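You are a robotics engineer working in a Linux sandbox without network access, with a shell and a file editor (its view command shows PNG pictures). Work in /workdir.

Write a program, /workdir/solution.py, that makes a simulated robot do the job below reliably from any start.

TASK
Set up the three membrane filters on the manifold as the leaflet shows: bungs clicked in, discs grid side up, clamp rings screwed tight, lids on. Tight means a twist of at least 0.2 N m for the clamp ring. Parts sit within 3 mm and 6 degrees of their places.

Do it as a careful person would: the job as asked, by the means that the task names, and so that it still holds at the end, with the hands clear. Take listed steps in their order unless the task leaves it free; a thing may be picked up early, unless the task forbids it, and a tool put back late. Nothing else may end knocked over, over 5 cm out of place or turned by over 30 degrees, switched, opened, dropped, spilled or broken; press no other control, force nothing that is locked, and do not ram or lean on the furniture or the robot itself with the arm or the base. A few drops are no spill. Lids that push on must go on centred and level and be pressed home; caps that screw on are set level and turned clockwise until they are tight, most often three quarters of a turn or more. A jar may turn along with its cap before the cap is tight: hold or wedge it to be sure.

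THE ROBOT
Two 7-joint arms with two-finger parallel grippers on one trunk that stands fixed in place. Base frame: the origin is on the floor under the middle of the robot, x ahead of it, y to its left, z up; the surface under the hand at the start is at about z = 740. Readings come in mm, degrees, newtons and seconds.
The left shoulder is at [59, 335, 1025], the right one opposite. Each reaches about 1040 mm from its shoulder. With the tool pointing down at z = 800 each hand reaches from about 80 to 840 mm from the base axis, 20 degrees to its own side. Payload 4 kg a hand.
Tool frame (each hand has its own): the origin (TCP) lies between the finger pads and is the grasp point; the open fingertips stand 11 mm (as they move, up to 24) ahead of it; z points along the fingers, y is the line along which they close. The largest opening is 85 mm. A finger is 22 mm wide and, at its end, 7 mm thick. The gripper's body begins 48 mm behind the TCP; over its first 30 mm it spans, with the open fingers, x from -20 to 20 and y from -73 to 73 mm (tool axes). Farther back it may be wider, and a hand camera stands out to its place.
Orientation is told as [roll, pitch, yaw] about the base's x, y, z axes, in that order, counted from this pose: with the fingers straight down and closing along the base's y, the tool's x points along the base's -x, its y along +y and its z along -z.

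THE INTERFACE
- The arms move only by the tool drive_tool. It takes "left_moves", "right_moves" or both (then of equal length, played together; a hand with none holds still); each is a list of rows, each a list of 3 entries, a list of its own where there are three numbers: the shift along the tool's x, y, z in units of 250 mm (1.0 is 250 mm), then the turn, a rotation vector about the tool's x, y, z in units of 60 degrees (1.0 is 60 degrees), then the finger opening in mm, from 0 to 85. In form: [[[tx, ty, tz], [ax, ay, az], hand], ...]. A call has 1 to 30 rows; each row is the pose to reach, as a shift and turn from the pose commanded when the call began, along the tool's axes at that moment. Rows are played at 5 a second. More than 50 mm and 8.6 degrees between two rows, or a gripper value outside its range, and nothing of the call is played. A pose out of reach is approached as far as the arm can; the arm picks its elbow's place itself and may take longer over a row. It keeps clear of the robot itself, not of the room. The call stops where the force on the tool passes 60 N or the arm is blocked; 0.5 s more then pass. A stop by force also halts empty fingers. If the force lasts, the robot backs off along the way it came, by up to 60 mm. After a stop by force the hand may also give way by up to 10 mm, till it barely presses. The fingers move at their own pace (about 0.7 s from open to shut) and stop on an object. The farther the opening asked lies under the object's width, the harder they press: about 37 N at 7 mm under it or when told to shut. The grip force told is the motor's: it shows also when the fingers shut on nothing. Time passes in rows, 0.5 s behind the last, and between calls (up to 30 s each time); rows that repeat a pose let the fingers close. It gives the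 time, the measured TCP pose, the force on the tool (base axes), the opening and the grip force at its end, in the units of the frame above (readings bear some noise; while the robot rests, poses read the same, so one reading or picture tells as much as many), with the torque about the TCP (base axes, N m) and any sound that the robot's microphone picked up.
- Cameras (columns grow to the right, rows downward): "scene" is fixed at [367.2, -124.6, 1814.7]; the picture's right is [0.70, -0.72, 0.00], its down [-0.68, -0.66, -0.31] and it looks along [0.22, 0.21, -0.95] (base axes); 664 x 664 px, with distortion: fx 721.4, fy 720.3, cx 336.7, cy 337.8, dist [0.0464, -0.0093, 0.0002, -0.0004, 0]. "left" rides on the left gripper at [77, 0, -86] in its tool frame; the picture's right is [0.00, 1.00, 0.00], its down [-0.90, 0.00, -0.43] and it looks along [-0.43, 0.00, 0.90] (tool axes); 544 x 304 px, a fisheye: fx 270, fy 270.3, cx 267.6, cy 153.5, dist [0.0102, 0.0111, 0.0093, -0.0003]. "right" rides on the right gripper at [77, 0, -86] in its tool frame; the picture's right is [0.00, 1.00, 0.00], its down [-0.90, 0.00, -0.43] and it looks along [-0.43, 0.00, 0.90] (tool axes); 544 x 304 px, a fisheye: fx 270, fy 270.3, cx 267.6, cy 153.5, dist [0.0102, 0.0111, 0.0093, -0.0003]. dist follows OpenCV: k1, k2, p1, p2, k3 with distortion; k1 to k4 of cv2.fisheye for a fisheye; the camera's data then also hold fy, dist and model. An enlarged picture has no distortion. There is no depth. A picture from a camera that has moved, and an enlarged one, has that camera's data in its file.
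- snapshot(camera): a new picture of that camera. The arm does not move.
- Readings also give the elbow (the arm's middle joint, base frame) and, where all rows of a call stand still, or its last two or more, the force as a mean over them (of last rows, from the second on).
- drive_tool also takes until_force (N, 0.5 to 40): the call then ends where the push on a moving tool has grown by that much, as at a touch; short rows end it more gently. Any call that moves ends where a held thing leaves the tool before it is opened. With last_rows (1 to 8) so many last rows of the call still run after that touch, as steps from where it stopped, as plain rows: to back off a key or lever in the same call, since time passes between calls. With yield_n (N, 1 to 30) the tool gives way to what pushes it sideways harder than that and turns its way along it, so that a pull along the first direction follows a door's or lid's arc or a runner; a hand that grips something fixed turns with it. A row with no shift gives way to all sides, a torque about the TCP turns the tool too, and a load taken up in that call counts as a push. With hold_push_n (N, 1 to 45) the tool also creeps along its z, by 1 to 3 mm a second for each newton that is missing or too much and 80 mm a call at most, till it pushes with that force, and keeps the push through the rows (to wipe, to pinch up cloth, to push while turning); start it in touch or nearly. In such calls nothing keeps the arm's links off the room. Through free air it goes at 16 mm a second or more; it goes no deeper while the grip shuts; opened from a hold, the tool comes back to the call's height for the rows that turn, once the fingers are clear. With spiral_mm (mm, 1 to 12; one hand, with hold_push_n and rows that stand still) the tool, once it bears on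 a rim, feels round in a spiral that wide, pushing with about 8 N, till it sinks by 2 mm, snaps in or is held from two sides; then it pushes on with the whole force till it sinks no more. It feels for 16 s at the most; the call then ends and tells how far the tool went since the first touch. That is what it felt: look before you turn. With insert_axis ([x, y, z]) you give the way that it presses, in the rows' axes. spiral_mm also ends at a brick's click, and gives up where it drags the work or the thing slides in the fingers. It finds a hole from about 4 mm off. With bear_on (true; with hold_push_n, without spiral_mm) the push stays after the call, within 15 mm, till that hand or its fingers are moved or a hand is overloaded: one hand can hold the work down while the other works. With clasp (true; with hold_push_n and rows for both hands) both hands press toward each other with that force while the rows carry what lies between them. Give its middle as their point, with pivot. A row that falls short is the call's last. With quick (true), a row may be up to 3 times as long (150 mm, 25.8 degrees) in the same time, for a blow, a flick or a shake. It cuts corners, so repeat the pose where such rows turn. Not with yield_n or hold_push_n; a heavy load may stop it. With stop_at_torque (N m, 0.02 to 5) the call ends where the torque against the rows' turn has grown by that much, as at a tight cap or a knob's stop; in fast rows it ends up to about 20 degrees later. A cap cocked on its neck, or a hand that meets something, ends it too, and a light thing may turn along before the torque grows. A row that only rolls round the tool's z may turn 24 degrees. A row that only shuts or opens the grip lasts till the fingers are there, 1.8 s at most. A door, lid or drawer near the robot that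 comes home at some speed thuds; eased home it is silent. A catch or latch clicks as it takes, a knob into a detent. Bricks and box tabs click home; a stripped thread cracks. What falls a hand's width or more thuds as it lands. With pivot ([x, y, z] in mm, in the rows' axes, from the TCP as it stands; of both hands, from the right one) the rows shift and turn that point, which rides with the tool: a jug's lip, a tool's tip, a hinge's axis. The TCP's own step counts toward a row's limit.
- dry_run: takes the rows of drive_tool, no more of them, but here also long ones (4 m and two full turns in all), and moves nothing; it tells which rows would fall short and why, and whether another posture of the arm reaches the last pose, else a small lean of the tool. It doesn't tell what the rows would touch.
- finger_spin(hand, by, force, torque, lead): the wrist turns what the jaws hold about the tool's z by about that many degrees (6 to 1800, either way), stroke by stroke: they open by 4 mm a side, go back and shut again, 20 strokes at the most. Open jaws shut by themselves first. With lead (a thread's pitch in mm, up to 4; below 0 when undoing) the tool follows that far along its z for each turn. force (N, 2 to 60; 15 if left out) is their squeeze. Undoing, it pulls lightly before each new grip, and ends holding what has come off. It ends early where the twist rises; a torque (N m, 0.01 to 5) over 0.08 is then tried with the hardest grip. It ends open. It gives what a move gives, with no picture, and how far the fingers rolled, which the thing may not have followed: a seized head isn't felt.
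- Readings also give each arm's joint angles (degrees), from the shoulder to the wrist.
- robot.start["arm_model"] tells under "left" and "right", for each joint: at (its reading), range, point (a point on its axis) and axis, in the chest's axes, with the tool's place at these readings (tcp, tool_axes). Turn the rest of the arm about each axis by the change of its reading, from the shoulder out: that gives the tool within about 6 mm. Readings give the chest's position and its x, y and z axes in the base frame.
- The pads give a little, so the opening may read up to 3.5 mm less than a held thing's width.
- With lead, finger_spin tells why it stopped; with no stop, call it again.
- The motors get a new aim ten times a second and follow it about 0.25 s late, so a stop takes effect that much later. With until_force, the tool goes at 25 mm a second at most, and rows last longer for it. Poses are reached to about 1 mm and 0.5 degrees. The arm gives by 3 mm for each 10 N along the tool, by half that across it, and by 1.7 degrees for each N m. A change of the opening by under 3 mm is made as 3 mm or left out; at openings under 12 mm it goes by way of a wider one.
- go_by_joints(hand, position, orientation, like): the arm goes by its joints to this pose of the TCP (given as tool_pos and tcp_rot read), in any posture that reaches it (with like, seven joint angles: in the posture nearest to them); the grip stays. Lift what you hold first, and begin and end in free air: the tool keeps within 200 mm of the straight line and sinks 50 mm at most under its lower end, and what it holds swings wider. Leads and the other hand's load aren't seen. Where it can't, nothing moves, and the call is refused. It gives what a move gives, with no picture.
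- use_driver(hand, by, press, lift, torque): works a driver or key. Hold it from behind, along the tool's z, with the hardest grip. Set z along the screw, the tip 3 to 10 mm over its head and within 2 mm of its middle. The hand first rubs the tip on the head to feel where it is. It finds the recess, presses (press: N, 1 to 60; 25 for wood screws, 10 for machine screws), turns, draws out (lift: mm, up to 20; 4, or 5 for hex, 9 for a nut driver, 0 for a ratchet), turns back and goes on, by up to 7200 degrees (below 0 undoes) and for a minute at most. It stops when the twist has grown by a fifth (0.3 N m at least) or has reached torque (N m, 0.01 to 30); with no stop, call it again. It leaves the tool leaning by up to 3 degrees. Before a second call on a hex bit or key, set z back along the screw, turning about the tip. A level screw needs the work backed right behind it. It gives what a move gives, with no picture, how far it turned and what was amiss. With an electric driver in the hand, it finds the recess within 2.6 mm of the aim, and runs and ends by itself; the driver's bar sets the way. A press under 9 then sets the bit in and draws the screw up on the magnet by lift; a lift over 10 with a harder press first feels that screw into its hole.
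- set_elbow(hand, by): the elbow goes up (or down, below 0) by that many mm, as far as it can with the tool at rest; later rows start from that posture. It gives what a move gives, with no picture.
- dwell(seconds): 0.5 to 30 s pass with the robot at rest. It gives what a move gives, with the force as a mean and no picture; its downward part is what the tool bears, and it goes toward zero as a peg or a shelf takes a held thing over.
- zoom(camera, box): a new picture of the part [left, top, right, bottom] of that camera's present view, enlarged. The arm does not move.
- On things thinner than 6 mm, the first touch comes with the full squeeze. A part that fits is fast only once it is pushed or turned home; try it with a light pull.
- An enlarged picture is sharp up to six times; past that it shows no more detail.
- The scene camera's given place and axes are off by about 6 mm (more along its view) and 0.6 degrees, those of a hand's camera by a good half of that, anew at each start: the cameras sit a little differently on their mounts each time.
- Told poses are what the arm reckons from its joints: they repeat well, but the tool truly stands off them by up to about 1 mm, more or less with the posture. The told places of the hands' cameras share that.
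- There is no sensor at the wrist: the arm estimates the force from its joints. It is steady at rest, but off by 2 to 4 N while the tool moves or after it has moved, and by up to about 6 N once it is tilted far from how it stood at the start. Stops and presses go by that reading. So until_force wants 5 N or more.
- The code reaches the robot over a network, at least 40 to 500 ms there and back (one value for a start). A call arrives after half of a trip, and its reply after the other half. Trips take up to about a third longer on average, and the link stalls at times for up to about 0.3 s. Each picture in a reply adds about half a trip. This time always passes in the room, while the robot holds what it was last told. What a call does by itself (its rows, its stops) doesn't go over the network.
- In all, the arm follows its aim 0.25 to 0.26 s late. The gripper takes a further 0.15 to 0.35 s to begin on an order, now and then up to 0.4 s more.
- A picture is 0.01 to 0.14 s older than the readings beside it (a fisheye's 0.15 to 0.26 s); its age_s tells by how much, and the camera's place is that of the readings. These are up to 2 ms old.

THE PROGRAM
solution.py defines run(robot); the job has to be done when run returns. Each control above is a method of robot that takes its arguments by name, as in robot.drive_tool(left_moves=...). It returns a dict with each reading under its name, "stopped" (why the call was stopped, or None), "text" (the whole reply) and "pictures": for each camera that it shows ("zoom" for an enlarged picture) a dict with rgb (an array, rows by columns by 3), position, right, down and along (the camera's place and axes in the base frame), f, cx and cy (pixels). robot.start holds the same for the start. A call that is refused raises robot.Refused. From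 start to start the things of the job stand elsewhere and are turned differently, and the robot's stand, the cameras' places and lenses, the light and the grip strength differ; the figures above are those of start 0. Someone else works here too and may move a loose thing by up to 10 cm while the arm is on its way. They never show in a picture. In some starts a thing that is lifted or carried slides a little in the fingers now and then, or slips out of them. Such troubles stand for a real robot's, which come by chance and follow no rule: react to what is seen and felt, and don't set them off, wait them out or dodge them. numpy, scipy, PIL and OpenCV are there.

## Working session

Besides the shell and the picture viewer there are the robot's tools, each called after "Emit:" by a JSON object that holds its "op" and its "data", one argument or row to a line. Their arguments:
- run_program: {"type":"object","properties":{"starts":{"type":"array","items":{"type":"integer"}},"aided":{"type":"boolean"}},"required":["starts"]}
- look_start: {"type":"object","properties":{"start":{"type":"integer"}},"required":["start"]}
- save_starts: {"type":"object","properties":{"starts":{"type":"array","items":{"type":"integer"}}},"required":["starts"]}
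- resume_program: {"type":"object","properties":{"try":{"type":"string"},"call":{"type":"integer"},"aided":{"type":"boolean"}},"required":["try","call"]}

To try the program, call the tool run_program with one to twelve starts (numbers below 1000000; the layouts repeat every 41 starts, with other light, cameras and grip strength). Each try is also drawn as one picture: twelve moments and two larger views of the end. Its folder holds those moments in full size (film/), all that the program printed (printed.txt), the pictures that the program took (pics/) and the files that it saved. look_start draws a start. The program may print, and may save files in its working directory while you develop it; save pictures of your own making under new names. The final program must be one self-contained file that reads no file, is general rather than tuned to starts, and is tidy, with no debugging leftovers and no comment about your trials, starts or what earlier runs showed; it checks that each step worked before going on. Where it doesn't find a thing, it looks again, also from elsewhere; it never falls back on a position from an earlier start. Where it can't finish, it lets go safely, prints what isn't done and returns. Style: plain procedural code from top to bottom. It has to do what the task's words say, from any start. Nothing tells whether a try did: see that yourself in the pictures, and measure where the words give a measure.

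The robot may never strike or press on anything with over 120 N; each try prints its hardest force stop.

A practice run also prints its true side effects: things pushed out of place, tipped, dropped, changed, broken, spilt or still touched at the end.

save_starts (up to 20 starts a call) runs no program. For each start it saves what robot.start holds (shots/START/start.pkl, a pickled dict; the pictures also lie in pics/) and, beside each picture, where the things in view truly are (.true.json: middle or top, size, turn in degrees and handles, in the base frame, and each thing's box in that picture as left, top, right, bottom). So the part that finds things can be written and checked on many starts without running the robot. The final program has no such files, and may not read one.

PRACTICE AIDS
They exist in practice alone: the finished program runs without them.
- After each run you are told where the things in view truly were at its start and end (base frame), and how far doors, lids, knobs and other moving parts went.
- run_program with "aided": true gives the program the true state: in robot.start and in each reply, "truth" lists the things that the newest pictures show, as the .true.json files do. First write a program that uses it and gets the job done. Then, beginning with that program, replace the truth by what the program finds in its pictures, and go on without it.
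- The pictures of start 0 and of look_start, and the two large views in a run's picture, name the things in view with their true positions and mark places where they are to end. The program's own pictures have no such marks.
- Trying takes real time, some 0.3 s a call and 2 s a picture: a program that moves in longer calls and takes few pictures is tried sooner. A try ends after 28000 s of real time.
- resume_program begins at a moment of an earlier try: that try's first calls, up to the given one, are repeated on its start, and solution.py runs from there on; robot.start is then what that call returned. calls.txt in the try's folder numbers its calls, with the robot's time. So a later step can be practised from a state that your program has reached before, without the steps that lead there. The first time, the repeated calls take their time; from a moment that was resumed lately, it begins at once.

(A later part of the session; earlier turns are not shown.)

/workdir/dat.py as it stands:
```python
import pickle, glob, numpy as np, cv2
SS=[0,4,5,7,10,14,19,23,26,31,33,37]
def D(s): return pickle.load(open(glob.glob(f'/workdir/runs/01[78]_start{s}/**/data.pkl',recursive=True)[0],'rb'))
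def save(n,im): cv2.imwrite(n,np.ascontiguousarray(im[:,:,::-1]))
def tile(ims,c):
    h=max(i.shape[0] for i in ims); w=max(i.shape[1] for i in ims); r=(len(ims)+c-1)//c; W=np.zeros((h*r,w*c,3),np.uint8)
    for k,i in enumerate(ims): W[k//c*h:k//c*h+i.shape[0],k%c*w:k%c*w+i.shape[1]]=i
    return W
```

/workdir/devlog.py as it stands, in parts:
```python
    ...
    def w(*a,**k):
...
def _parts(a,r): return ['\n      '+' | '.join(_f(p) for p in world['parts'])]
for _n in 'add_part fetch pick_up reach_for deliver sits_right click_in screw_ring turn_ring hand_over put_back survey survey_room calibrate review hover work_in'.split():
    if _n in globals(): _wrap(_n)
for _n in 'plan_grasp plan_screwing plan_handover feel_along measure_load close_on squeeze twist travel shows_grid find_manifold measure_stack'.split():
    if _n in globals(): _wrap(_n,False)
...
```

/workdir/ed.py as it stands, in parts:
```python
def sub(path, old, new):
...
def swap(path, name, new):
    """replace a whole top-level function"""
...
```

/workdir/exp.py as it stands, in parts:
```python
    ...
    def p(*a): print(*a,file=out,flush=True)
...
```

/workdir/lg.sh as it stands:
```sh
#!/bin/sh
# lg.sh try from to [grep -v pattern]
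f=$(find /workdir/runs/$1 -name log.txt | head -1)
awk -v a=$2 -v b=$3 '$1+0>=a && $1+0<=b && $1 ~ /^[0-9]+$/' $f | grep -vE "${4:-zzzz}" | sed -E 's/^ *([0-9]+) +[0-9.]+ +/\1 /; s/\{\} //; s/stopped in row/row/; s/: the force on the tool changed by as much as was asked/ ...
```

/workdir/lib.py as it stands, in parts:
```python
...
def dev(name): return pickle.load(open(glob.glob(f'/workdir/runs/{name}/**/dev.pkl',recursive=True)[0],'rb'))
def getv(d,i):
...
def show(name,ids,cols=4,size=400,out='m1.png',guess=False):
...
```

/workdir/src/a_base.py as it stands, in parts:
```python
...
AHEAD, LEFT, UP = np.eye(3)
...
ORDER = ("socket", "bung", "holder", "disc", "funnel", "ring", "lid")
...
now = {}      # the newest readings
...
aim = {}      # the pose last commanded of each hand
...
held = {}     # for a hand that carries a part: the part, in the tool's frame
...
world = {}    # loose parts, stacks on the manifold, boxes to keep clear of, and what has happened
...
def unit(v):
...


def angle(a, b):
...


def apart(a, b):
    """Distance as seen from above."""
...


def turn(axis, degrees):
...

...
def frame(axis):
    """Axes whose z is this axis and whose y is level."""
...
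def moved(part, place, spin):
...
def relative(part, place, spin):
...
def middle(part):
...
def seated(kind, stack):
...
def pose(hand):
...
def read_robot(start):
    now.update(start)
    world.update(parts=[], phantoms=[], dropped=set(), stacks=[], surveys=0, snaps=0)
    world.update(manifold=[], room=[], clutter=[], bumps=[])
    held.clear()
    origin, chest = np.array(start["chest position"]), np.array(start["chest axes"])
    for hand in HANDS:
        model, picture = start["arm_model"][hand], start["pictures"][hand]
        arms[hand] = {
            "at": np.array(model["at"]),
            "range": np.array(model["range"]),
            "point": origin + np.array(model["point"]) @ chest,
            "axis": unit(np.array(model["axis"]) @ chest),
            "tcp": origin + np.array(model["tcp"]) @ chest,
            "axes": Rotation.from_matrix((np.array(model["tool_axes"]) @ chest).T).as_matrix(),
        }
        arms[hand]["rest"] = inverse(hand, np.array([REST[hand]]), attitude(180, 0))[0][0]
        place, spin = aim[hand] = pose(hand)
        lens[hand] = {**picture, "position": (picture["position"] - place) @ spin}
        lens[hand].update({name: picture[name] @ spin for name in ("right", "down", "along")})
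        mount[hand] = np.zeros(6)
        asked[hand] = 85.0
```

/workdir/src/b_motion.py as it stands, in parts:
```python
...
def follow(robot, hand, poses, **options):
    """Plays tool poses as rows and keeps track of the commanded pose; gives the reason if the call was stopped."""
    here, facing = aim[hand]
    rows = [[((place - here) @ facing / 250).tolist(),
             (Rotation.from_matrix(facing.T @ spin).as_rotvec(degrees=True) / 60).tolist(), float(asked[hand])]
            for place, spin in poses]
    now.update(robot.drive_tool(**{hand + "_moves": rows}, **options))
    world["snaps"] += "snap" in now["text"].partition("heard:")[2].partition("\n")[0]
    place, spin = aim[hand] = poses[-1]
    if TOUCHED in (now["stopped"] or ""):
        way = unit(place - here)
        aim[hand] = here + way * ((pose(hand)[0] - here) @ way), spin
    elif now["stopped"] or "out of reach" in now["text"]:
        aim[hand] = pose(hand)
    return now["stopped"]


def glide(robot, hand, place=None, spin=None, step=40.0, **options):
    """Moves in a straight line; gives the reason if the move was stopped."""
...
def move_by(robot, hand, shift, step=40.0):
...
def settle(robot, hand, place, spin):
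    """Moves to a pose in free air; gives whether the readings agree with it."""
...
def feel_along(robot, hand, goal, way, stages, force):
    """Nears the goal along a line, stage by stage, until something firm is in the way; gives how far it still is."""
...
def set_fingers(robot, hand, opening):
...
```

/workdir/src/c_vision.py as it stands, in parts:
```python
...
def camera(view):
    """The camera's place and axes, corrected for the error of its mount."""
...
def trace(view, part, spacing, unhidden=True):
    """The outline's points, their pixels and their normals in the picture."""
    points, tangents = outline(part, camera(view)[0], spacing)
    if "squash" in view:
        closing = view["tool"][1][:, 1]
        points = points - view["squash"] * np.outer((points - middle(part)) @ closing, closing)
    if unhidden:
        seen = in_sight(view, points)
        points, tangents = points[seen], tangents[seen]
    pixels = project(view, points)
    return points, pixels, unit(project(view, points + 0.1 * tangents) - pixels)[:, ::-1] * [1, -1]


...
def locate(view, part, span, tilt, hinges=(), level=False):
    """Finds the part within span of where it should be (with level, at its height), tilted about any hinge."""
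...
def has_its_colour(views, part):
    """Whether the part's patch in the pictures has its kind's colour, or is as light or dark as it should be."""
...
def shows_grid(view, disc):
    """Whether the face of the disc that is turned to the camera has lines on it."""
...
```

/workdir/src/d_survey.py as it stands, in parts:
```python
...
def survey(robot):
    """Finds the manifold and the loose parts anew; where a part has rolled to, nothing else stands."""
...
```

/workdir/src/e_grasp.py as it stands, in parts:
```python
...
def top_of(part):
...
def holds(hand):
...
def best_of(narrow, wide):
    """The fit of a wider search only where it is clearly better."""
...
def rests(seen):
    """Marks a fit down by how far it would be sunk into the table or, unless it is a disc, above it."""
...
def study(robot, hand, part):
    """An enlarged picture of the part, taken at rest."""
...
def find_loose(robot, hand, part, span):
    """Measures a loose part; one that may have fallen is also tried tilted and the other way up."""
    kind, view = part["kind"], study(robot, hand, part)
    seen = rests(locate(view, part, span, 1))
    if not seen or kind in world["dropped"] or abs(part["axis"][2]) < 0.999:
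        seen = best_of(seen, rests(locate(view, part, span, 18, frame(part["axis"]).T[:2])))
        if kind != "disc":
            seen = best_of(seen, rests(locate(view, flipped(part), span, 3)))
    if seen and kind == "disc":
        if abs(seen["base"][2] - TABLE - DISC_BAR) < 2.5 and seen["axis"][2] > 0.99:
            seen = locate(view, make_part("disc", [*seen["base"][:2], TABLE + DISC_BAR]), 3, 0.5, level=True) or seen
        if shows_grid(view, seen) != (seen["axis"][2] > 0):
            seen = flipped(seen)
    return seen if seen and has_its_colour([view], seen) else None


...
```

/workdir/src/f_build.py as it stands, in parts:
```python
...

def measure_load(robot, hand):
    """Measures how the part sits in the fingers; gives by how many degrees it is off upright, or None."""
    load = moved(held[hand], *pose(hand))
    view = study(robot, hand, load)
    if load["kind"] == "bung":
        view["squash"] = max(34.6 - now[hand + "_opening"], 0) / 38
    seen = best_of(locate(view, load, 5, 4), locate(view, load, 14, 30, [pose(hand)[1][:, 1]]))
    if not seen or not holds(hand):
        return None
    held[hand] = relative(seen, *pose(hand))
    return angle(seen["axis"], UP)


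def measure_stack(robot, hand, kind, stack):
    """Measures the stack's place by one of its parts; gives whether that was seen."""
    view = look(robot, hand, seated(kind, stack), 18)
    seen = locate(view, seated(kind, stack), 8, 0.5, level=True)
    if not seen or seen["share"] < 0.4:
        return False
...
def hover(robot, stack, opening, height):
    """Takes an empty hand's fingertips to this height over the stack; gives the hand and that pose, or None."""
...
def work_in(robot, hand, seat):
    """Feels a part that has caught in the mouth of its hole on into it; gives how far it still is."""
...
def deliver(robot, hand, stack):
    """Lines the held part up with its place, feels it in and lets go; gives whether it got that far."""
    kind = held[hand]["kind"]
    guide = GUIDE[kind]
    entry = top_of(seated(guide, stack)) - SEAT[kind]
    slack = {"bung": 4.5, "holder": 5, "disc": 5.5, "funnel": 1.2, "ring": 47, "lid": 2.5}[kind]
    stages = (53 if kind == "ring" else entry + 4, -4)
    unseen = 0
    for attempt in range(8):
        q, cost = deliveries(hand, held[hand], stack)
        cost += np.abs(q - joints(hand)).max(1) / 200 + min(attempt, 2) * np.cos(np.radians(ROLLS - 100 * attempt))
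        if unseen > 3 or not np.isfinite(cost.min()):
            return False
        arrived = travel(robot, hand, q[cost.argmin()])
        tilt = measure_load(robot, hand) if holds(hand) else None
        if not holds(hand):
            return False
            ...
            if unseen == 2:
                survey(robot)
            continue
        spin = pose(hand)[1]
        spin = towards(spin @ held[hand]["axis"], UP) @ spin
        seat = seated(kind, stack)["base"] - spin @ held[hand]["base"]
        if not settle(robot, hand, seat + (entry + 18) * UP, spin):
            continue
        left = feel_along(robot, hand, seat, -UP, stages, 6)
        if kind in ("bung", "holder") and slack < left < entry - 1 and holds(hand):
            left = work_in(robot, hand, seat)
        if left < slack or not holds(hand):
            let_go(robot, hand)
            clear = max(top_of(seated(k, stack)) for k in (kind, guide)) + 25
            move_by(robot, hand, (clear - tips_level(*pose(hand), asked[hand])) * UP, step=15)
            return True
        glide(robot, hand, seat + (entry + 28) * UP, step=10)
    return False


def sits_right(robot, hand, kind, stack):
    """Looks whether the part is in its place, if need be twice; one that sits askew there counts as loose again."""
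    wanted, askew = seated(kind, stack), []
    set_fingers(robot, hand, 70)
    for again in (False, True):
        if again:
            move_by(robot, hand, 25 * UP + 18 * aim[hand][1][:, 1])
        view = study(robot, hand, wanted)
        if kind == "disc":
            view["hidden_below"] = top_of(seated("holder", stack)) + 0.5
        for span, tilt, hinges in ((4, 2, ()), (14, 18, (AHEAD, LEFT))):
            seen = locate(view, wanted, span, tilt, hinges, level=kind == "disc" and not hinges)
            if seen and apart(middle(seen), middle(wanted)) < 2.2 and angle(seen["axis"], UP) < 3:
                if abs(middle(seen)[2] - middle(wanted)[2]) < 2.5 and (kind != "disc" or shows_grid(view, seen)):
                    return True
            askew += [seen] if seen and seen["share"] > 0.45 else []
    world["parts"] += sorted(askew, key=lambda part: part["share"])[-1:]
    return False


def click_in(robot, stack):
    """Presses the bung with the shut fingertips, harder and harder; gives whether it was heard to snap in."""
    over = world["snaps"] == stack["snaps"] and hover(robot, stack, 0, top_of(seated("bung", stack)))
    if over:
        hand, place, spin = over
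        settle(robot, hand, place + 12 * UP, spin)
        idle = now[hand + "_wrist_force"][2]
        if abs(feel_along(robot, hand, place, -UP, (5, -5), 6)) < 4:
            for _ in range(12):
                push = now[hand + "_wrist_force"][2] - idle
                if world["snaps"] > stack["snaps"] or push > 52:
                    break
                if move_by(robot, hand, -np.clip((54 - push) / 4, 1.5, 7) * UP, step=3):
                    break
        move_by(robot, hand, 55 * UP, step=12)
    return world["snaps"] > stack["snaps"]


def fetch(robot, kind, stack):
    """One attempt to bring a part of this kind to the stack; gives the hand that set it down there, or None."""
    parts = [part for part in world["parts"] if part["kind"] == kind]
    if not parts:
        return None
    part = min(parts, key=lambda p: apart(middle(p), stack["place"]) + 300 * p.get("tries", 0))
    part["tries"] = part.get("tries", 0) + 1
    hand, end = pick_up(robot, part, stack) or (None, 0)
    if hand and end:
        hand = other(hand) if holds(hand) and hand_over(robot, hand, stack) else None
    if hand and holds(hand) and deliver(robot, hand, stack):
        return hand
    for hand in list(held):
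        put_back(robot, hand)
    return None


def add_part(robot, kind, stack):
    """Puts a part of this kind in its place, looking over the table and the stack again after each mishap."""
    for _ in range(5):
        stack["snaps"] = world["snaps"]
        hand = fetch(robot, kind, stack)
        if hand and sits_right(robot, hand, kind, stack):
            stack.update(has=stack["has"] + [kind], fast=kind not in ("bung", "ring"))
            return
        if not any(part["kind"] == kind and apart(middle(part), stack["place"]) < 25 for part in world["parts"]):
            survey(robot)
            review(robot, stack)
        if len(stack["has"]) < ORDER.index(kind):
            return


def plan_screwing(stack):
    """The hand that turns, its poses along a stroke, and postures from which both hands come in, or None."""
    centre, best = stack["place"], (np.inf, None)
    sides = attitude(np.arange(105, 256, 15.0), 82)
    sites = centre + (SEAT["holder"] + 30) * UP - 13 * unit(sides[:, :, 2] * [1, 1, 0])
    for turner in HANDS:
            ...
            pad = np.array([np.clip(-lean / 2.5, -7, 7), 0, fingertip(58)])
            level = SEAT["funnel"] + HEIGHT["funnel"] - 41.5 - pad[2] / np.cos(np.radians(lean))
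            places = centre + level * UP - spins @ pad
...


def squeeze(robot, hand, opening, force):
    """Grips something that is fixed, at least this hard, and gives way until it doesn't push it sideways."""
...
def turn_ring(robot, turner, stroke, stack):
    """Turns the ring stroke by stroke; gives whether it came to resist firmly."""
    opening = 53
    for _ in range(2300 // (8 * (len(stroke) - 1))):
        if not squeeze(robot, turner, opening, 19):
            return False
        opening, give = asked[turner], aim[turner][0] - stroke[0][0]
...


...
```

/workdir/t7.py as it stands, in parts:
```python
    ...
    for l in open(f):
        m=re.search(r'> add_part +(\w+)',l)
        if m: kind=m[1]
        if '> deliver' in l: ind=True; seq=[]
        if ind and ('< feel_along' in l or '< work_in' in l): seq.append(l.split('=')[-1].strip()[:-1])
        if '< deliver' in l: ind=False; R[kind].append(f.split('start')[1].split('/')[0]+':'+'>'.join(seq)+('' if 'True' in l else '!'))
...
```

View /workdir/m1.png

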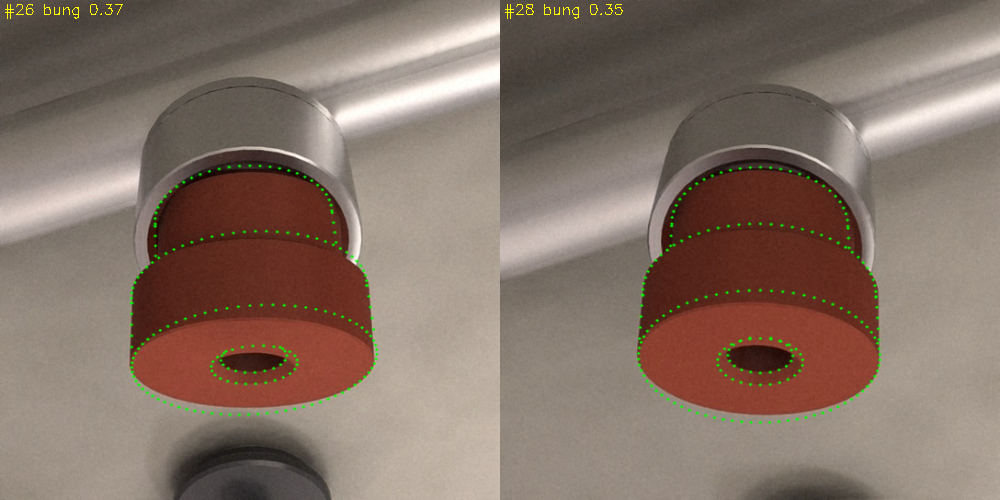

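```bash
cd /workdir; grep -ho 'heard: [a-z ,]*' runs/023*/log.txt | sort | uniq -c; W=210 ./lg.sh 023_start8 194 370 'travel|\. g |find_parts|find_manifold' | grep -vE 'op 8[45]' | awk '/> survey/{s=1} /< survey/{s=0} /> hover/{s=1} /< review/{s=0} !s' | cut -c1-170 | head -90
```

```text
     32 heard: snap 
      3 heard: thud 
194 . d l [399.9,544.0,785.3] [-0.1,-13.9,135.0] F [0.8,0.5,-1.7] op 48.0 0.0 
195 . d l [399.7,543.8,781.5] [-0.1,-13.9,135.0] F [0.8,-2.0,-3.0] op 48.0 0.2 
195 < feel_along left [400.4 543.9 781.4] [-0.0 -0.0 -1.0] (4,0) 8 = 0.06
196 . d l [399.7,543.8,781.9] [-0.1,-13.9,135.0] F [0.7,-2.1,-2.3] op 31.2 18.0 
196 < close_on left bung@[400.3 544.2 739.6]^[-0.0 -0.2] sh0.72 0 = True
197 . d l [400.5,543.4,838.8] [-0.2,-13.8,135.0] F [0.5,0.2,-3.3] op 30.1 0.1 STOP row 5 (left hand): the held thing left the tool; the commanded pose is now the measured
197 < pick_up = (left,0)
197 > put_back left
198 . d l [400.7,543.4,838.8] [-0.2,-13.9,135.0] F [0.6,0.1,-3.0] op 40.0 0.0 
198 < put_back = None
198 < fetch = None
218 < survey = None
218 > review stack[543.3 116.4 0.0]
223 < review = None
223 > fetch bung stack[541.0 116.4 0.0]
223 > pick_up bung@[400.0 544.0 740.0]^[0.0 0.0] stack[541.0 116.4 0.0]
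223 > reach_for bung@[400.0 544.0 740.0]^[0.0 0.0] stack[541.0 116.4 0.0]
223 < plan_grasp bung@[400.0 544.0 740.0]^[0.0 0.0] stack[541.0 116.4 0.0] (left,right) = (left,0,-14,[-22.4 30.4 0.0 107.2 17.2 49.2 55.4])
224 . d l [543.7,116.0,864.6] [0.0,0.1,-179.9] F [-1.2,0.1,-3.5] op 48.0 0.0 
225 . d l [543.1,115.6,900.1] [0.0,0.2,-179.9] F [-0.5,0.3,-4.0] op 48.0 0.0 
228 . d l [400.0,543.8,855.3] [0.0,-13.9,135.2] F [1.0,0.3,-2.8] op 48.0 0.0 
229 < locate bung@[400.0 544.0 740.0]^[0.0 0.0] 14 1 = bung@[400.1 544.0 739.3]^[0.0 -0.2] sh0.75 #31
229 < locate bung@[400.0 544.0 740.0]^[0.0 0.0] 14 18 [1.0 0.0 -0.0 -0.0 1.0 0.0] = bung@[400.0 544.1 739.1]^[0.2 -0.5] sh0.78 #32
229 < locate bung@[400.0 544.0 766.0]^[-0.0 -0.0]v 14 3 = bung@[400.2 543.8 779.9]^[0.0 0.2]v sh0.46 #33
230 . d l [400.2,543.8,796.2] [0.1,-14.0,135.1] F [0.6,-1.1,-1.9] op 48.0 0.0 
231 . d l [400.1,544.0,796.8] [0.0,-13.9,135.2] F [1.8,-0.7,-1.1] op 48.0 0.2 
232 < locate bung@[400.1 544.0 739.3]^[0.0 -0.2] sh0.75 6 1 = bung@[400.2 543.6 739.3]^[-0.0 -0.2] sh0.71 #34
232 < locate bung@[400.1 544.0 739.3]^[0.0 -0.2] sh0.75 6 18 [1.0 0.0 -0.0 0.0 1.0 0.0] = bung@[400.2 543.6 739.3]^[-0.0 -0.2] sh0.71 #35
232 < locate bung@[400.2 543.9 765.3]^[-0.0 0.2]v 6 3 = None #36
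233 . d l [400.5,543.1,796.8] [0.1,-13.9,135.1] F [1.2,0.7,-1.1] op 48.0 0.1 
233 < reach_for = (left,0,-14)
234 . d l [399.8,543.5,785.2] [0.1,-13.9,135.1] F [1.2,-0.1,-2.8] op 48.0 0.1 
235 . d l [400.5,543.7,781.1] [0.1,-13.9,135.1] F [1.5,-0.1,-1.8] op 48.0 0.1 
235 < feel_along left [400.3 543.3 781.1] [-0.0 -0.0 -1.0] (4,0) 8 = -0.04
236 . d l [400.6,543.6,781.4] [0.0,-14.4,135.2] F [0.3,-1.0,-1.3] op 30.7 27.3 
236 < close_on left bung@[400.2 543.6 739.3]^[-0.0 -0.2] sh0.71 0 = True
237 . d l [399.9,542.8,856.1] [-0.4,-14.0,135.0] F [0.6,-0.2,-3.5] op 30.1 0.0 STOP row 5 (left hand): the held thing left the tool; the commanded pose is now the measure
237 < pick_up = (left,0)
237 > put_back left
238 . d l [400.0,542.9,856.1] [-0.4,-14.1,135.0] F [1.0,-0.6,-3.8] op 40.0 0.0 
238 < put_back = None
238 < fetch = None
258 < survey = None
258 > review stack[538.6 116.2 0.0]
263 < review = None
263 > fetch bung stack[541.1 116.4 0.0]
263 > pick_up bung@[388.8 541.4 753.1]^[9.7 -72.0] stack[541.1 116.4 0.0]
263 > reach_for bung@[388.8 541.4 753.1]^[9.7 -72.0] stack[541.1 116.4 0.0]
263 < plan_grasp bung@[388.8 541.4 753.1]^[9.7 -72.0] stack[541.1 116.4 0.0] (left,right) = (left,0,-42,[-1.6 30.0 0.0 120.6 48.2 46.2 -137.8])
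264 . d l [538.2,116.0,864.1] [0.0,-0.2,165.0] F [0.4,0.3,-1.9] op 48.3 0.1 
265 . d l [537.9,116.2,899.8] [0.0,-0.1,165.0] F [-1.1,1.1,-2.3] op 48.3 0.1 
268 . d l [394.2,504.8,855.7] [-0.1,33.0,-79.8] F [1.2,-1.2,-2.7] op 48.3 0.0 
269 . d l [394.2,504.6,855.9] [-0.1,32.9,-79.9] F [1.1,-0.9,-2.8] op 48.3 0.0 
270 < locate bung@[388.8 541.4 753.1]^[9.7 -72.0] 14 1 = None #38
270 < locate bung@[388.8 541.4 753.1]^[9.7 -72.0] 14 18 [0.0 -0.3 -1.0 1.0 0.2 -0.0] = bung@[393.3 538.8 753.3]^[-6.9 -73.3] sh0.59 #39
270 < locate bung@[393.2 516.6 759.9]^[-9.7 72.0]v 14 3 = None #40
270 < plan_grasp bung@[393.3 538.8 753.3]^[-6.9 -73.3] sh0.59 stack[541.1 116.4 0.0] (left,right) = (left,0,35,[4.8 29.5 0.0 132.4 71.6 42.5 27.4])
272 . d l [387.0,500.4,854.5] [0.0,-39.9,82.7] F [-0.9,-1.8,-3.7] op 48.3 0.0 
273 . d l [387.1,500.4,854.7] [-0.1,-39.8,82.8] F [-0.7,-1.7,-3.8] op 48.3 0.1 
274 < locate bung@[393.3 538.8 753.3]^[-6.9 -73.3] sh0.59 14 1 = bung@[393.0 538.9 752.0]^[-7.0 -72.9] sh0.60 #41
274 < locate bung@[393.3 538.8 753.3]^[-6.9 -73.3] sh0.59 14 18 [-0.0 -0.3 -1.0 1.0 -0.1 0.0] = bung@[393.0 538.8 752.0]^[-7.0 -72.6] sh0.60 #42
274 < locate bung@[390.2 513.9 760.1]^[6.9 73.3]v 14 3 = bung@[388.2 500.3 762.0]^[6.9 74.8]v sh0.42 #43
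275 . d l [388.4,501.3,806.9] [0.1,-39.9,82.8] F [-0.7,-0.5,-3.5] op 48.3 0.1 
276 . d l [388.4,501.1,807.4] [0.0,-39.8,82.8] F [0.1,0.3,-3.4] op 48.3 0.0 
277 < locate bung@[393.0 538.9 752.0]^[-7.0 -72.9] sh0.60 6 1 = bung@[392.8 539.0 751.9]^[-7.1 -73.0] sh0.58 #44
277 < locate bung@[393.0 538.9 752.0]^[-7.0 -72.9] sh0.60 6 18 [-0.0 -0.3 -1.0 1.0 -0.1 0.0] = bung@[392.9 538.9 751.9]^[-7.3 -72.9] sh0.57 #45
277 < locate bung@[389.9 514.1 759.0]^[7.0 72.9]v 6 3 = None #46
278 . d l [388.5,501.0,806.4] [0.0,-39.8,82.8] F [-0.5,0.7,-3.1] op 48.3 0.0 
278 < reach_for = (left,0,35)
279 . d l [387.8,501.5,782.1] [-0.1,-39.8,82.9] F [-0.7,-1.5,-2.3] op 48.3 0.0 TOUCH
280 . d l [388.1,502.0,779.9] [-0.2,-39.8,83.0] F [-0.5,1.0,-1.0] op 48.3 0.2 TOUCH
281 . d l [388.0,501.6,779.7] [-0.5,-39.7,83.2] F [0.5,0.0,-1.8] op 48.3 0.3 TOUCH
281 < feel_along left [387.9 500.9 770.4] [-0.0 -0.0 -1.0] (4,0) 8 = 9.26
282 . d l [388.3,501.0,854.5] [-0.1,-39.3,82.8] F [-1.2,-1.8,-4.2] op 48.3 0.0 
282 > reach_for bung@[392.8 539.0 751.9]^[-7.1 -73.0] sh0.58 stack[541.1 116.4 0.0]
282 < plan_grasp bung@[392.8 539.0 751.9]^[-7.1 -73.0] sh0.58 stack[541.1 116.4 0.0] (left,right) = (left,0,35,[4.4 29.2 0.0 132.6 71.7 42.1 27.8])
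284 . d l [388.2,500.7,854.7] [0.0,-39.4,82.8] F [-0.5,-1.1,-4.4] op 48.3 0.1 
285 < locate bung@[392.8 539.0 751.9]^[-7.1 -73.0] sh0.58 14 1 = bung@[393.1 538.7 752.1]^[-7.0 -72.7] sh0.63 #47
285 < locate bung@[392.8 539.0 751.9]^[-7.1 -73.0] sh0.58 14 18 [-0.0 -0.3 -1.0 1.0 -0.1 0.0] = bung@[393.1 538.6 752.1]^[-7.0 -72.6] sh0.63 #48
285 < locate bung@[389.6 514.2 758.8]^[7.1 73.0]v 14 3 = bung@[388.3 500.2 762.1]^[6.7 74.8]v sh0.43 #49
286 . d l [387.6,500.5,806.3] [0.0,-39.5,82.8] F [0.6,-0.4,-2.0] op 48.3 0.1 
287 . d l [387.6,500.5,806.6] [0.0,-39.4,82.8] F [0.5,-0.5,-2.1] op 48.3 0.1 
288 < locate bung@[393.1 538.7 752.1]^[-7.0 -72.7] sh0.63 6 1 = bung@[392.8 538.8 752.2]^[-7.1 -72.8] sh0.59 #50
288 < locate bung@[393.1 538.7 752.1]^[-7.0 -72.7] sh0.63 6 18 [-0.0 -0.3 -1.0 1.0 -0.1 0.0] = bung@[392.8 539.0 752.1]^[-7.1 -72.9] sh0.60 #51
288 < locate bung@[389.9 513.9 759.1]^[7.0 72.7]v 6 3 = None #52
289 . d l [387.5,500.5,806.6] [0.0,-39.4,82.8] F [0.6,-0.5,-2.1] op 48.3 0.0 
289 < reach_for = (left,0,35)
290 . d l [387.8,501.6,778.9] [-0.1,-39.4,82.9] F [-0.4,1.7,-1.8] op 48.3 0.3 TOUCH
291 . d l [388.4,502.4,777.5] [-0.4,-39.6,83.3] F [0.3,2.1,4.2] op 48.3 0.2 
292 . d l [388.0,502.5,777.0] [-0.5,-39.4,83.2] F [0.4,1.1,-1.4] op 48.3 0.2 TOUCH
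```

```bash
cd /workdir; python - <<'E'
from lib import *
d=dev('023_start8'); print(len(d['S']))
show('023_start8',[31,34,39,45],4,330)
V=d['S'][1][0]; print(V[0].keys())
save('m2.png',tile([V[i]['rgb'] for i in (0,5)],2))
E
grep -h -B1 'close_on  left bung\|close_on  right bung' runs/023*/log.txt | grep -o 'op .* q3' | tr '\n' ' ' | sed 's/ q3//g; s/op //g'
```

```text
6
dict_keys(['position', 'right', 'down', 'along', 'f', 'cx', 'cy', 'fy', 'dist', 'model', 'age_s', 'rgb', 'hand', 'tool', 'blocks'])
32.8 10.9 32.4 11.0 32.8 9.4 33.2 11.4 32.8 9.9 32.3 11.3 32.8 10.9 32.8 10.3 32.8 11.1 32.0 14.8 32.6 14.3 32.6 14.4 32.9 10.6 32.9 10.7 32.9 9.8 32.9 10.7 32.9 10.9 32.9 10.3 32.9 10.9 32.5 9.7 32.5 9.1 32.9 12.9 32.5 11.5 32.9 16.9 34.8 33.6 32.3 14.0 34.7 28.0 32.3 12.9 32.3 10.5 32.4 9.9 32.8 13.9 32.8 11.6 33.2 14.6 32.8 13.3 32.4 12.9 32.6 12.8 32.3 11.1 32.6 14.6 33.3 12.4 32.3 12.5 33.2 12.9 33.2 13.3 32.8 12.2 33.2 12.4 32.8 14.7 32.8 15.0 33.2 12.8 33.2 11.9 33.2 12.0 48.3 0.1 32.0 17.6 32.3 18.9 31.2 18.0 30.7 27.3 48.3 0.0 32.3 10.5 32.9 12.7 32.9 12.2 32.9 12.8 32.9 12.4 32.4 9.1 32.0 9.8 32.4 12.4 
```

View /workdir/m1.png

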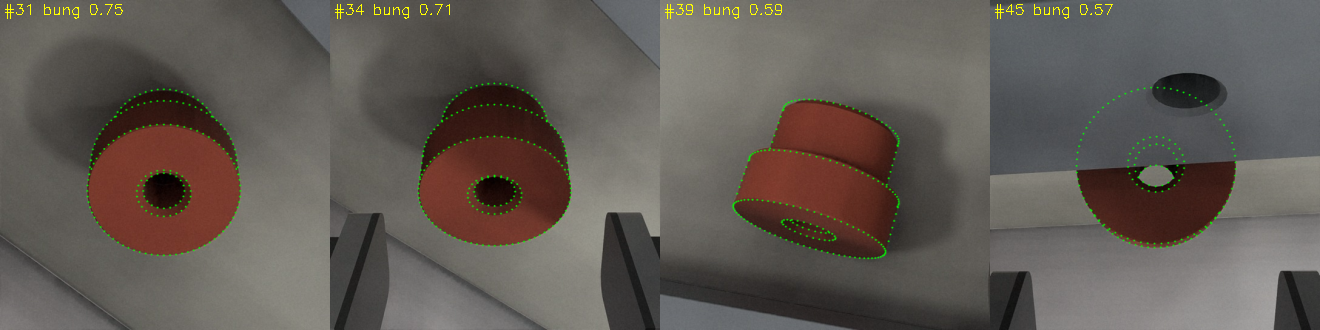

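View /workdir/m2.png

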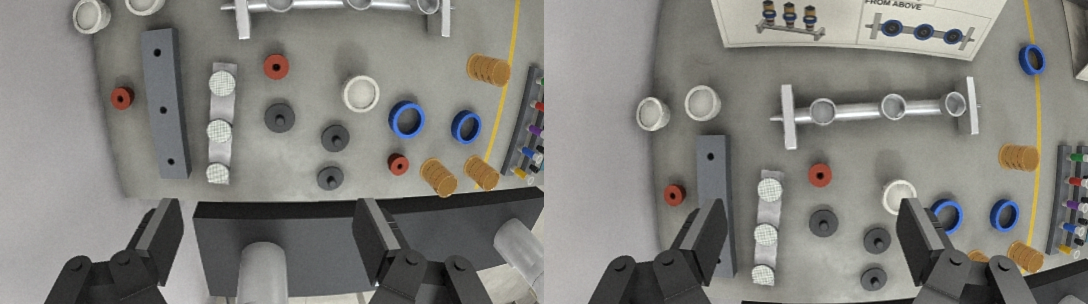

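```bash
cd /workdir; W=210 ./lg.sh 023_start4 386 566 'travel|\. g |find_parts|find_manifold|> fetch|> reach_for|put_back|< fetch' | awk '/> survey/{s=1} /< survey/{s=0} /> hover/{s=1} /< review/{s=0} !s' | grep -vE 'op 5[0-9]\.. 0\.[0-9] $|14 1 =|6 1 =' | cut -c1-175 | head -90
```

```text
388 < locate disc@[359.0 339.1 755.0]^[0.0 0.0] 3 0.50 = disc@[359.0 339.1 755.0]^[-0.1 0.1] sh0.54 #73
388 < shows_grid disc@[359.0 339.1 755.0]^[-0.1 0.1] sh0.54 = True
389 < reach_for = (left,0,-14)
391 < feel_along left [359.1 339.1 780.3] [-0.0 -0.0 -1.0] (4,0) 8 = -0.01
392 . d l [359.0,338.5,780.3] [-0.1,-14.2,-180.0] F [-1.4,-1.8,0.0] op 38.1 16.9 
392 < close_on left disc@[359.0 339.1 755.0]^[-0.1 0.1] sh0.54 0 = True
393 . d l [359.3,338.5,855.9] [-0.1,-13.8,-180.0] F [-1.3,1.0,0.5] op 34.8 0.0 STOP row 5 (left hand): the held thing left the tool; the commanded pose is now the measured one
393 < pick_up = (left,0)
394 . d l [359.3,338.5,855.8] [-0.1,-13.8,-180.0] F [-1.3,1.0,0.5] op 44.9 0.1 
414 < survey = None
414 > review stack[550.7 23.4 0.0]
419 < review = None
419 > pick_up disc@[364.0 316.0 755.0]^[0.0 0.0] stack[549.7 23.4 0.0]
419 < plan_grasp disc@[364.0 316.0 755.0]^[0.0 0.0] stack[549.7 23.4 0.0] (left,right) = (left,0,-14,[1.9 26.1 0.0 115.8 -0.6 52.1 -1.5])
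426 < locate disc@[364.0 316.0 755.0]^[0.0 0.0] 14 18 [1.0 0.0 -0.0 -0.0 1.0 0.0] = None #76
426 < reach_for = None
426 < pick_up = None
446 < survey = None
446 > review stack[549.1 23.5 0.0]
451 < review = None
451 > pick_up disc@[361.0 322.0 740.0]^[0.0 0.0] stack[549.6 23.5 0.0]
451 < plan_grasp disc@[361.0 322.0 740.0]^[0.0 0.0] stack[549.6 23.5 0.0] (left,right) = (left,0,0,[1.3 17.8 0.0 128.9 0.0 33.2 -1.3])
458 < locate disc@[361.0 322.0 740.0]^[0.0 0.0] 14 18 [1.0 0.0 -0.0 -0.0 1.0 0.0] = disc@[359.5 319.1 745.4]^[2.4 -20.5] sh0.36 #79
458 < shows_grid disc@[359.5 319.1 745.4]^[2.4 -20.5] sh0.36 = True
458 < plan_grasp disc@[359.5 319.1 745.4]^[2.4 -20.5] sh0.36 stack[549.6 23.5 0.0] (left,right) = (left,0,0,[21.9 23.7 0.0 123.8 25.6 45.7 41.2])
462 < locate disc@[359.5 319.1 745.4]^[2.4 -20.5] sh0.36 14 18 [0.1 -0.9 -0.4 1.0 0.1 0.0] = disc@[360.8 319.5 749.7]^[5.9 -32.1] sh0.81 #81
462 < shows_grid disc@[360.8 319.5 749.7]^[5.9 -32.1] sh0.81 = True
462 < plan_grasp disc@[360.8 319.5 749.7]^[5.9 -32.1] sh0.81 stack[549.6 23.5 0.0] (left,right) = (left,0,0,[29.0 31.5 0.0 117.0 29.4 57.6 28.2])
466 < locate disc@[360.8 319.5 749.7]^[5.9 -32.1] sh0.81 14 18 [0.2 -0.8 -0.5 1.0 0.2 0.0] = disc@[361.0 319.6 749.9]^[2.9 -30.9] sh0.72 #83
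466 < shows_grid disc@[361.0 319.6 749.9]^[2.9 -30.9] sh0.72 = True
469 < locate disc@[361.0 319.6 749.9]^[2.9 -30.9] sh0.72 6 18 [0.1 -0.9 -0.5 1.0 0.1 0.0] = disc@[361.3 320.2 749.7]^[4.0 -33.9] sh0.62 #85
469 < shows_grid disc@[361.3 320.2 749.7]^[4.0 -33.9] sh0.62 = True
470 < reach_for = (left,0,0)
472 < feel_along left [362.9 307.2 769.0] [-0.0 -0.0 -1.0] (4,0) 8 = -0.10
473 . d l [362.9,307.1,769.1] [-2.6,-34.1,101.8] F [-0.6,1.7,0.5] op 37.6 16.4 
473 < close_on left disc@[361.3 320.2 749.7]^[4.0 -33.9] sh0.62 0 = True
474 . d l [362.6,306.6,844.4] [-2.7,-33.8,101.7] F [-1.2,2.0,-0.2] op 34.8 0.0 STOP row 5 (left hand): the held thing left the tool; the commanded pose is now the measured one
474 < pick_up = (left,0)
475 . d l [362.7,306.7,844.8] [-2.7,-34.0,101.8] F [-1.1,1.5,-0.2] op 44.9 0.1 
495 < survey = None
495 > review stack[550.7 23.4 0.0]
500 < review = None
500 > pick_up disc@[361.0 322.0 740.0]^[0.0 0.0] stack[549.4 23.4 0.0]
500 < plan_grasp disc@[361.0 322.0 740.0]^[0.0 0.0] stack[549.4 23.4 0.0] (left,right) = (left,0,0,[1.3 17.8 0.0 128.9 0.0 33.2 -1.3])
507 < locate disc@[361.0 322.0 740.0]^[0.0 0.0] 14 18 [1.0 0.0 -0.0 -0.0 1.0 0.0] = disc@[360.8 319.3 747.8]^[1.2 -22.0] sh0.33 #88
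507 < shows_grid disc@[360.8 319.3 747.8]^[1.2 -22.0] sh0.33 = True
507 < plan_grasp disc@[360.8 319.3 747.8]^[1.2 -22.0] sh0.33 stack[549.4 23.4 0.0] (left,right) = (left,0,0,[23.6 23.9 0.0 124.3 28.0 45.7 41.1])
511 < locate disc@[360.8 319.3 747.8]^[1.2 -22.0] sh0.33 14 18 [0.1 -0.9 -0.4 1.0 0.1 -0.0] = disc@[360.6 318.9 749.8]^[3.4 -28.8] sh0.79 #90
511 < shows_grid disc@[360.6 318.9 749.8]^[3.4 -28.8] sh0.79 = True
514 < locate disc@[360.6 318.9 749.8]^[3.4 -28.8] sh0.79 6 18 [0.1 -0.9 -0.5 1.0 0.1 0.0] = disc@[360.8 319.9 749.8]^[3.5 -33.6] sh0.66 #92
514 < shows_grid disc@[360.8 319.9 749.8]^[3.5 -33.6] sh0.66 = True
515 < reach_for = (left,0,0)
517 < feel_along left [362.2 307.0 769.2] [-0.0 -0.0 -1.0] (4,0) 8 = -0.23
518 . d l [362.6,306.6,769.2] [1.8,-33.9,92.7] F [-0.8,2.4,0.8] op 37.6 16.5 
518 < close_on left disc@[360.8 319.9 749.8]^[3.5 -33.6] sh0.66 0 = True
519 . d l [361.9,306.9,844.6] [1.8,-33.8,92.7] F [-1.5,0.8,-1.5] op 37.6 16.9 
519 < pick_up = (left,0)
519 > deliver left stack[549.4 23.4 0.0]
521 . d l [528.7,34.7,904.6] [-0.4,-0.2,149.9] F [-0.8,-0.2,0.6] op 33.2 0.1 heard: thud STOP row 2 (left hand): the held thing left the tool; the commanded pose is now the me
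521 < deliver = False
522 . d l [528.7,34.8,904.8] [-0.4,-0.2,149.9] F [-0.8,-0.2,0.7] op 43.6 0.1 
542 < survey = None
542 > review stack[550.7 23.4 0.0]
547 < review = None
547 > pick_up disc@[283.0 160.0 740.0]^[0.0 0.0] stack[549.6 23.3 0.0]
547 < plan_grasp disc@[283.0 160.0 740.0]^[0.0 0.0] stack[549.6 23.3 0.0] (left,right) = (right,0,0,[65.4 41.5 0.0 82.9 0.0 55.6 -5.4])
556 < locate disc@[283.0 160.0 740.0]^[0.0 0.0] 14 18 [1.0 0.0 -0.0 -0.0 1.0 0.0] = disc@[281.8 158.9 739.8]^[1.7 0.3] sh0.69 #95
556 < shows_grid disc@[282.0 159.2 740.5]^[0.5 0.3] sh0.70 = True
559 < locate disc@[282.0 159.2 740.5]^[0.5 0.3] sh0.70 6 18 [1.0 0.0 -0.0 -0.0 1.0 -0.0] = disc@[282.3 159.1 740.5]^[0.8 0.4] sh0.70 #97
559 < shows_grid disc@[282.4 159.2 740.5]^[0.7 0.4] sh0.70 = True
560 < reach_for = (right,0,0)
562 < feel_along right [282.7 159.3 763.8] [-0.0 -0.0 -1.0] (4,0) 8 = -0.43
563 . d r [282.6,159.2,763.9] [-0.4,-0.8,-120.1] F [-0.9,1.4,-0.3] op 37.6 17.5 
563 < close_on right disc@[282.4 159.2 740.5]^[0.7 0.4] sh0.70 0 = True
564 . d r [283.2,159.4,839.9] [-0.4,-0.8,-120.1] F [0.8,-1.3,-1.0] op 37.6 17.1 
564 < pick_up = (right,0)
564 > deliver right stack[549.6 23.3 0.0]
566 . d r [528.2,11.3,905.2] [0.1,-0.3,-150.0] F [0.4,-0.3,-1.6] op 37.6 17.8 
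```

```bash
cd /workdir; cat > t6.py <<'E'
from lib import *
import re,sys,os,collections
R=collections.defaultdict(list)
for name in sorted(os.path.basename(p) for p in glob.glob('runs/023_start*')):
    d=dev(name); L=open(glob.glob(f'runs/{name}/**/log.txt',recursive=True)[0]).read().split('\n')
    for n,l in enumerate(L):
        if '< sits_right = True' in l:
            i=int(next(x for x in L[n::-1] if '< locate' in x).split('#')[-1]); v,a,r=getv(d,i)
            R[r['kind']].append((has_its_colour([v],r),r['share']))
            if not R[r['kind']][-1][0] and r['kind']!='disc': print(name,i,r['kind'])
for k,v in R.items(): print(k,sum(c for c,_ in v),len(v),np.percentile([s for _,s in v],[0,10,50]))
E
python t6.py
```

```text
023_start1 121 ring
023_start1 129 ring
023_start11 128 ring
023_start11 136 ring
023_start11 144 ring
023_start12 105 ring
023_start12 113 ring
023_start12 135 ring
023_start13 165 ring
023_start13 173 ring
023_start18 128 ring
023_start18 136 ring
023_start18 144 ring
023_start2 110 ring
023_start2 118 ring
023_start2 126 ring
023_start26 172 ring
023_start26 180 ring
023_start3 118 ring
023_start3 126 ring
023_start4 144 ring
023_start4 152 ring
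023_start4 160 ring
023_start6 160 ring
023_start6 168 ring
023_start8 156 ring
023_start8 164 ring
023_start8 172 ring
023_start9 143 ring
023_start9 151 ring
bung 32 32 [0.65 0.68 0.72]
holder 32 32 [0.65 0.7  0.74]
disc 32 32 [0.53 0.58 0.66]
funnel 32 32 [0.69 0.72 0.77]
ring 2 32 [0.46 0.5  0.54]
lid 32 32 [0.62 0.7  0.74]
```

```bash
cd /workdir; cp -r src src_023; python - <<'E'
from ed import *
sub('a','stacks=[], surveys=0, snaps=0)','stacks=[], snaps=[], surveys=0)')
sub('b','''    world["snaps"] += "snap" in now["text"].partition("heard:")[2].partition("\\n")[0]
''','''    if "snap" in now["text"].partition("heard:")[2].partition("\\n")[0]:
        world["snaps"].append(pose(hand)[0])
''')
swap('f','measure_load','''
def measure_load(robot, hand):
    """Measures how the part sits in the fingers; gives by how many degrees it is off upright, or None."""
    load = moved(held[hand], *pose(hand))
    view, soft = study(robot, hand, load), load["kind"] == "bung"
    view["squash"] = 0.04 * soft
    seen = best_of(locate(view, load, 5, 4), locate(view, load, 14, 30, [pose(hand)[1][:, 1]]))
    if not seen or not holds(hand):
        return None
    if soft:
        # Squeezed rubber looks farther off than it is: take the distance at which it has only slid down.
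        ray, pinched = unit(middle(seen) - camera(view)[0]), [p["base"] + 21 * p["axis"] for p in (load, seen)]
        weighted = ray * [25, 25, 1]
        farther = weighted @ (pinched[0] - pinched[1]) / (weighted @ ray)
        seen = moved(seen, np.clip(farther, -6, 3) * ray, np.eye(3))
    held[hand] = relative(seen, *pose(hand))
    return angle(seen["axis"], UP)
''')
swap('f','review','''
def sits_right(robot, hand, kind, stack):
    """Looks whether the part is in its place, if need be twice, and notes it; one that is askew counts as loose."""
    wanted, askew = seated(kind, stack), []
    set_fingers(robot, hand, 70)
    for again in (False, True):
        if again:
            move_by(robot, hand, 25 * UP + 18 * aim[hand][1][:, 1])
        view = study(robot, hand, wanted)
        if kind == "disc":
            view["hidden_below"] = top_of(seated("holder", stack)) + 0.5
        for span, tilt, hinges in ((4, 2, []), (14, 30, list(turn(UP, np.arange(0, 180, 45)) @ AHEAD))):
            seen = locate(view, wanted, span, tilt, hinges, level=kind == "disc" and not hinges)
            if not seen or kind == "disc" and not shows_grid(view, seen):
                continue
            if kind != "ring" and not has_its_colour([view], seen):
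                continue
            off = middle(seen) - middle(wanted)
            if np.hypot(*off[:2]) < 2.2 and abs(off[2]) < 2.5 and angle(seen["axis"], UP) < 3:
                stack.update(has=stack["has"] + [kind], fast=kind not in ("bung", "ring"))
                return True
            askew += [seen] * (seen["share"] > 0.45)
    world["parts"] += sorted(askew, key=lambda part: part["share"])[-1:]
    return False


def review(robot, stack):
    """Looks at the stack from above: notes the next part if it is there, and strikes off those that are not."""
    coming = list(ORDER[len(stack["has"]):][:1]) * stack["fast"]
    over = hover(robot, stack, 70, max(top_of(seated(kind, stack)) for kind in stack["has"] + coming) + 10)
    if not over or coming and sits_right(robot, over[0], coming[0], stack):
        return
    glide(robot, over[0])
    for kind in stack["has"][::-1]:
        if kind != "ring" and measure_stack(robot, over[0], kind, stack):
            kept = ORDER.index(kind) + 1 + (kind == "funnel")
            stack.update(fast=stack["fast"] or kept < len(stack["has"]), has=stack["has"][:kept])
            return
''')
s=open('src/f_build.py').read()
i=s.rindex('def sits_right'); j=s.index('def click_in'); s=s[:i]+s[j:]; open('src/f_build.py','w').write(s)
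swap('f','work_in','''
def feel_in(robot, hand, seat, entry):
    """Lowers the held part onto its seat, a little to another side each time it catches; gives whether it is in."""
    kind = held[hand]["kind"]
    slack = {"bung": 4.5, "holder": 5, "disc": 5.5, "funnel": 1.2, "ring": 47, "lid": 2.5}[kind]
    left = 49 if kind == "ring" else entry
    for aside in (np.zeros(3), *turn(UP, np.array([180, 60, 300, 120, 0, 240])) @ AHEAD):
        left = feel_along(robot, hand, seat + aside, -UP, (left + 4, -4), 6)
        if left < slack or not holds(hand):
            return True
        if left > entry + 2:
            break
        move_by(robot, hand, 4 * UP, step=4)
    return False
''')
sub('f','''    slack = {"bung": 4.5, "holder": 5, "disc": 5.5, "funnel": 1.2, "ring": 47, "lid": 2.5}[kind]
    stages = (53 if kind == "ring" else entry + 4, -4)
    unseen = 0
''','''    unseen = 0
''')
sub('f','''        left = feel_along(robot, hand, seat, -UP, stages, 6)
        if kind in ("bung", "holder") and slack < left < entry - 1 and holds(hand):
            left = work_in(robot, hand, seat)
        if left < slack or not holds(hand):
''','''        if feel_in(robot, hand, seat, entry):
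''')
swap('f','click_in','''
def clicked(stack):
    return any(apart(place, stack["place"]) < 40 for place in world["snaps"])


def click_in(robot, stack):
    """Presses the bung with the shut fingertips, harder and harder; gives whether it was heard to snap in."""
    over = not clicked(stack) and hover(robot, stack, 0, top_of(seated("bung", stack)))
    if over:
        hand, place, spin = over
        settle(robot, hand, place + 12 * UP, spin)
        idle = now[hand + "_wrist_force"][2]
        if abs(feel_along(robot, hand, place, -UP, (5, -5), 6)) < 4:
            for _ in range(12):
                push = now[hand + "_wrist_force"][2] - idle
                if clicked(stack) or push > 52 or move_by(robot, hand, -np.clip((54 - push) / 4, 1.5, 7) * UP, step=3):
                    break
        move_by(robot, hand, 55 * UP, step=12)
    return clicked(stack)
''')
sub('f','''    part = min(parts, key=lambda p: apart(middle(p), stack["place"]) + 300 * p.get("tries", 0))
''','''    part = min(parts, key=lambda p: apart(middle(p), stack["place"]) + 300 * p.get("tries", 0) * (not sits_on(p, stack)))
''')
sub('f','''def fetch(robot, kind, stack):''','''def sits_on(part, stack):
    return apart(middle(part), stack["place"]) < 25


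def fetch(robot, kind, stack):''')
swap('f','add_part','''
def add_part(robot, kind, stack):
    """Puts a part of this kind in its place, looking over the table and the stack again after each mishap."""
    for _ in range(6):
        hand = fetch(robot, kind, stack)
        if hand and sits_right(robot, hand, kind, stack):
            return
        if not any(part["kind"] == kind and sits_on(part, stack) for part in world["parts"]):
            survey(robot)
            review(robot, stack)
        if len(stack["has"]) != ORDER.index(kind):
            return
''')
sub('f','HEIGHT["funnel"] - 41.5 - pad','HEIGHT["funnel"] - 42.7 - pad')
sub('f','''    """Turns the ring stroke by stroke; gives whether it came to resist firmly."""
    opening = 53
    for _ in range(2300 // (8 * (len(stroke) - 1))):
        if not squeeze(robot, turner, opening, 19):
''','''    """Turns the ring stroke by stroke, in the end with a harder grip; gives whether it came to resist firmly."""
    opening = 53
    for turned in range(0, 2300, 8 * (len(stroke) - 1)):
        if not squeeze(robot, turner, opening, 19 if turned < 1250 else 30):
''')
sub('c','''    if "squash" in view:
''','''    if view.get("squash"):
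''')
sub('e','''        seen = best_of(seen, rests(locate(view, part, span, 18, frame(part["axis"]).T[:2])))''','''        seen = best_of(seen, rests(locate(view, part, span, 30, frame(part["axis"]).T[:2])))''')
E
sed -i 's/review hover work_in/review hover feel_in/' devlog.py; sed -i "s/or '< work_in' in l//" t7.py
for s in 0 4 5 7 10 14 19 23 26 31 33 37; do python - <<E
import pickle; w=pickle.load(open('/tmp/w$s.pkl','rb')); w['snaps']=[]; pickle.dump(w,open('/tmp/w$s.pkl','wb'))
E
done; ./mk.sh; OMP_NUM_THREADS=1 python fake.py 4 26; python - <<'E'
from lib import *
import time
d=dev('023_start6')
for i in (26,28):
    v,a,r=getv(d,i); t=time.time(); s=locate(v,a[0],14,30,list(turn(UP, np.arange(0, 180, 45)) @ AHEAD)); print(s,time.time()-t)
E
```

```text
1589 /workdir/solution.py
{'kind': 'bung', 'base': array([581.46, 127.92, 802.06]), 'axis': array([-0.33,  0.04,  0.94]), 'share': 0.3571268916130066} 1.6231584548950195
{'kind': 'bung', 'base': array([583.28, 126.83, 803.16]), 'axis': array([-0.4 ,  0.09,  0.91]), 'share': 0.5614409446716309} 1.224339246749878Traceback (most recent call last):
  File "/workdir/fake.py", line 56, in <module>
    build(r)
    ~~~~~^^^
  File "/workdir/src/f_build.py", line 304, in build
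    add_part(robot, kind, stack)
    ~~~~~~~~^^^^^^^^^^^^^^^^^^^^
  File "/workdir/src/f_build.py", line 188, in add_part
    hand = fetch(robot, kind, stack)
  File "/workdir/src/f_build.py", line 178, in fetch
    if hand and holds(hand) and deliver(robot, hand, stack):
                                ~~~~~~~^^^^^^^^^^^^^^^^^^^^
  File "/workdir/fake.py", line 35, in w
    t=time.time(); r=g(*a,**k); m=f(a,r,time.time()-t)
                     ~^^^^^^^^
  File "/workdir/src/f_build.py", line 120, in deliver
    tilt = measure_load(robot, hand) if holds(hand) else None
           ~~~~~~~~~~~~^^^^^^^^^^^^^
  File "/workdir/src/f_build.py", line 15, in measure_load
    ray, pinched = unit(middle(seen) - camera(view)[0]), [p["base"] + 21 * p["axis"] for p in (load, seen)]
                                       ~~~~~~^^^^^^
  File "/workdir/src/c_vision.py", line 7, in camera
    told = Rotation.from_matrix(np.array([view["right"], view["down"], view["along"]]).T).as_matrix()
                                          ~~~~^^^^^^^^^
KeyError: 'right'
```

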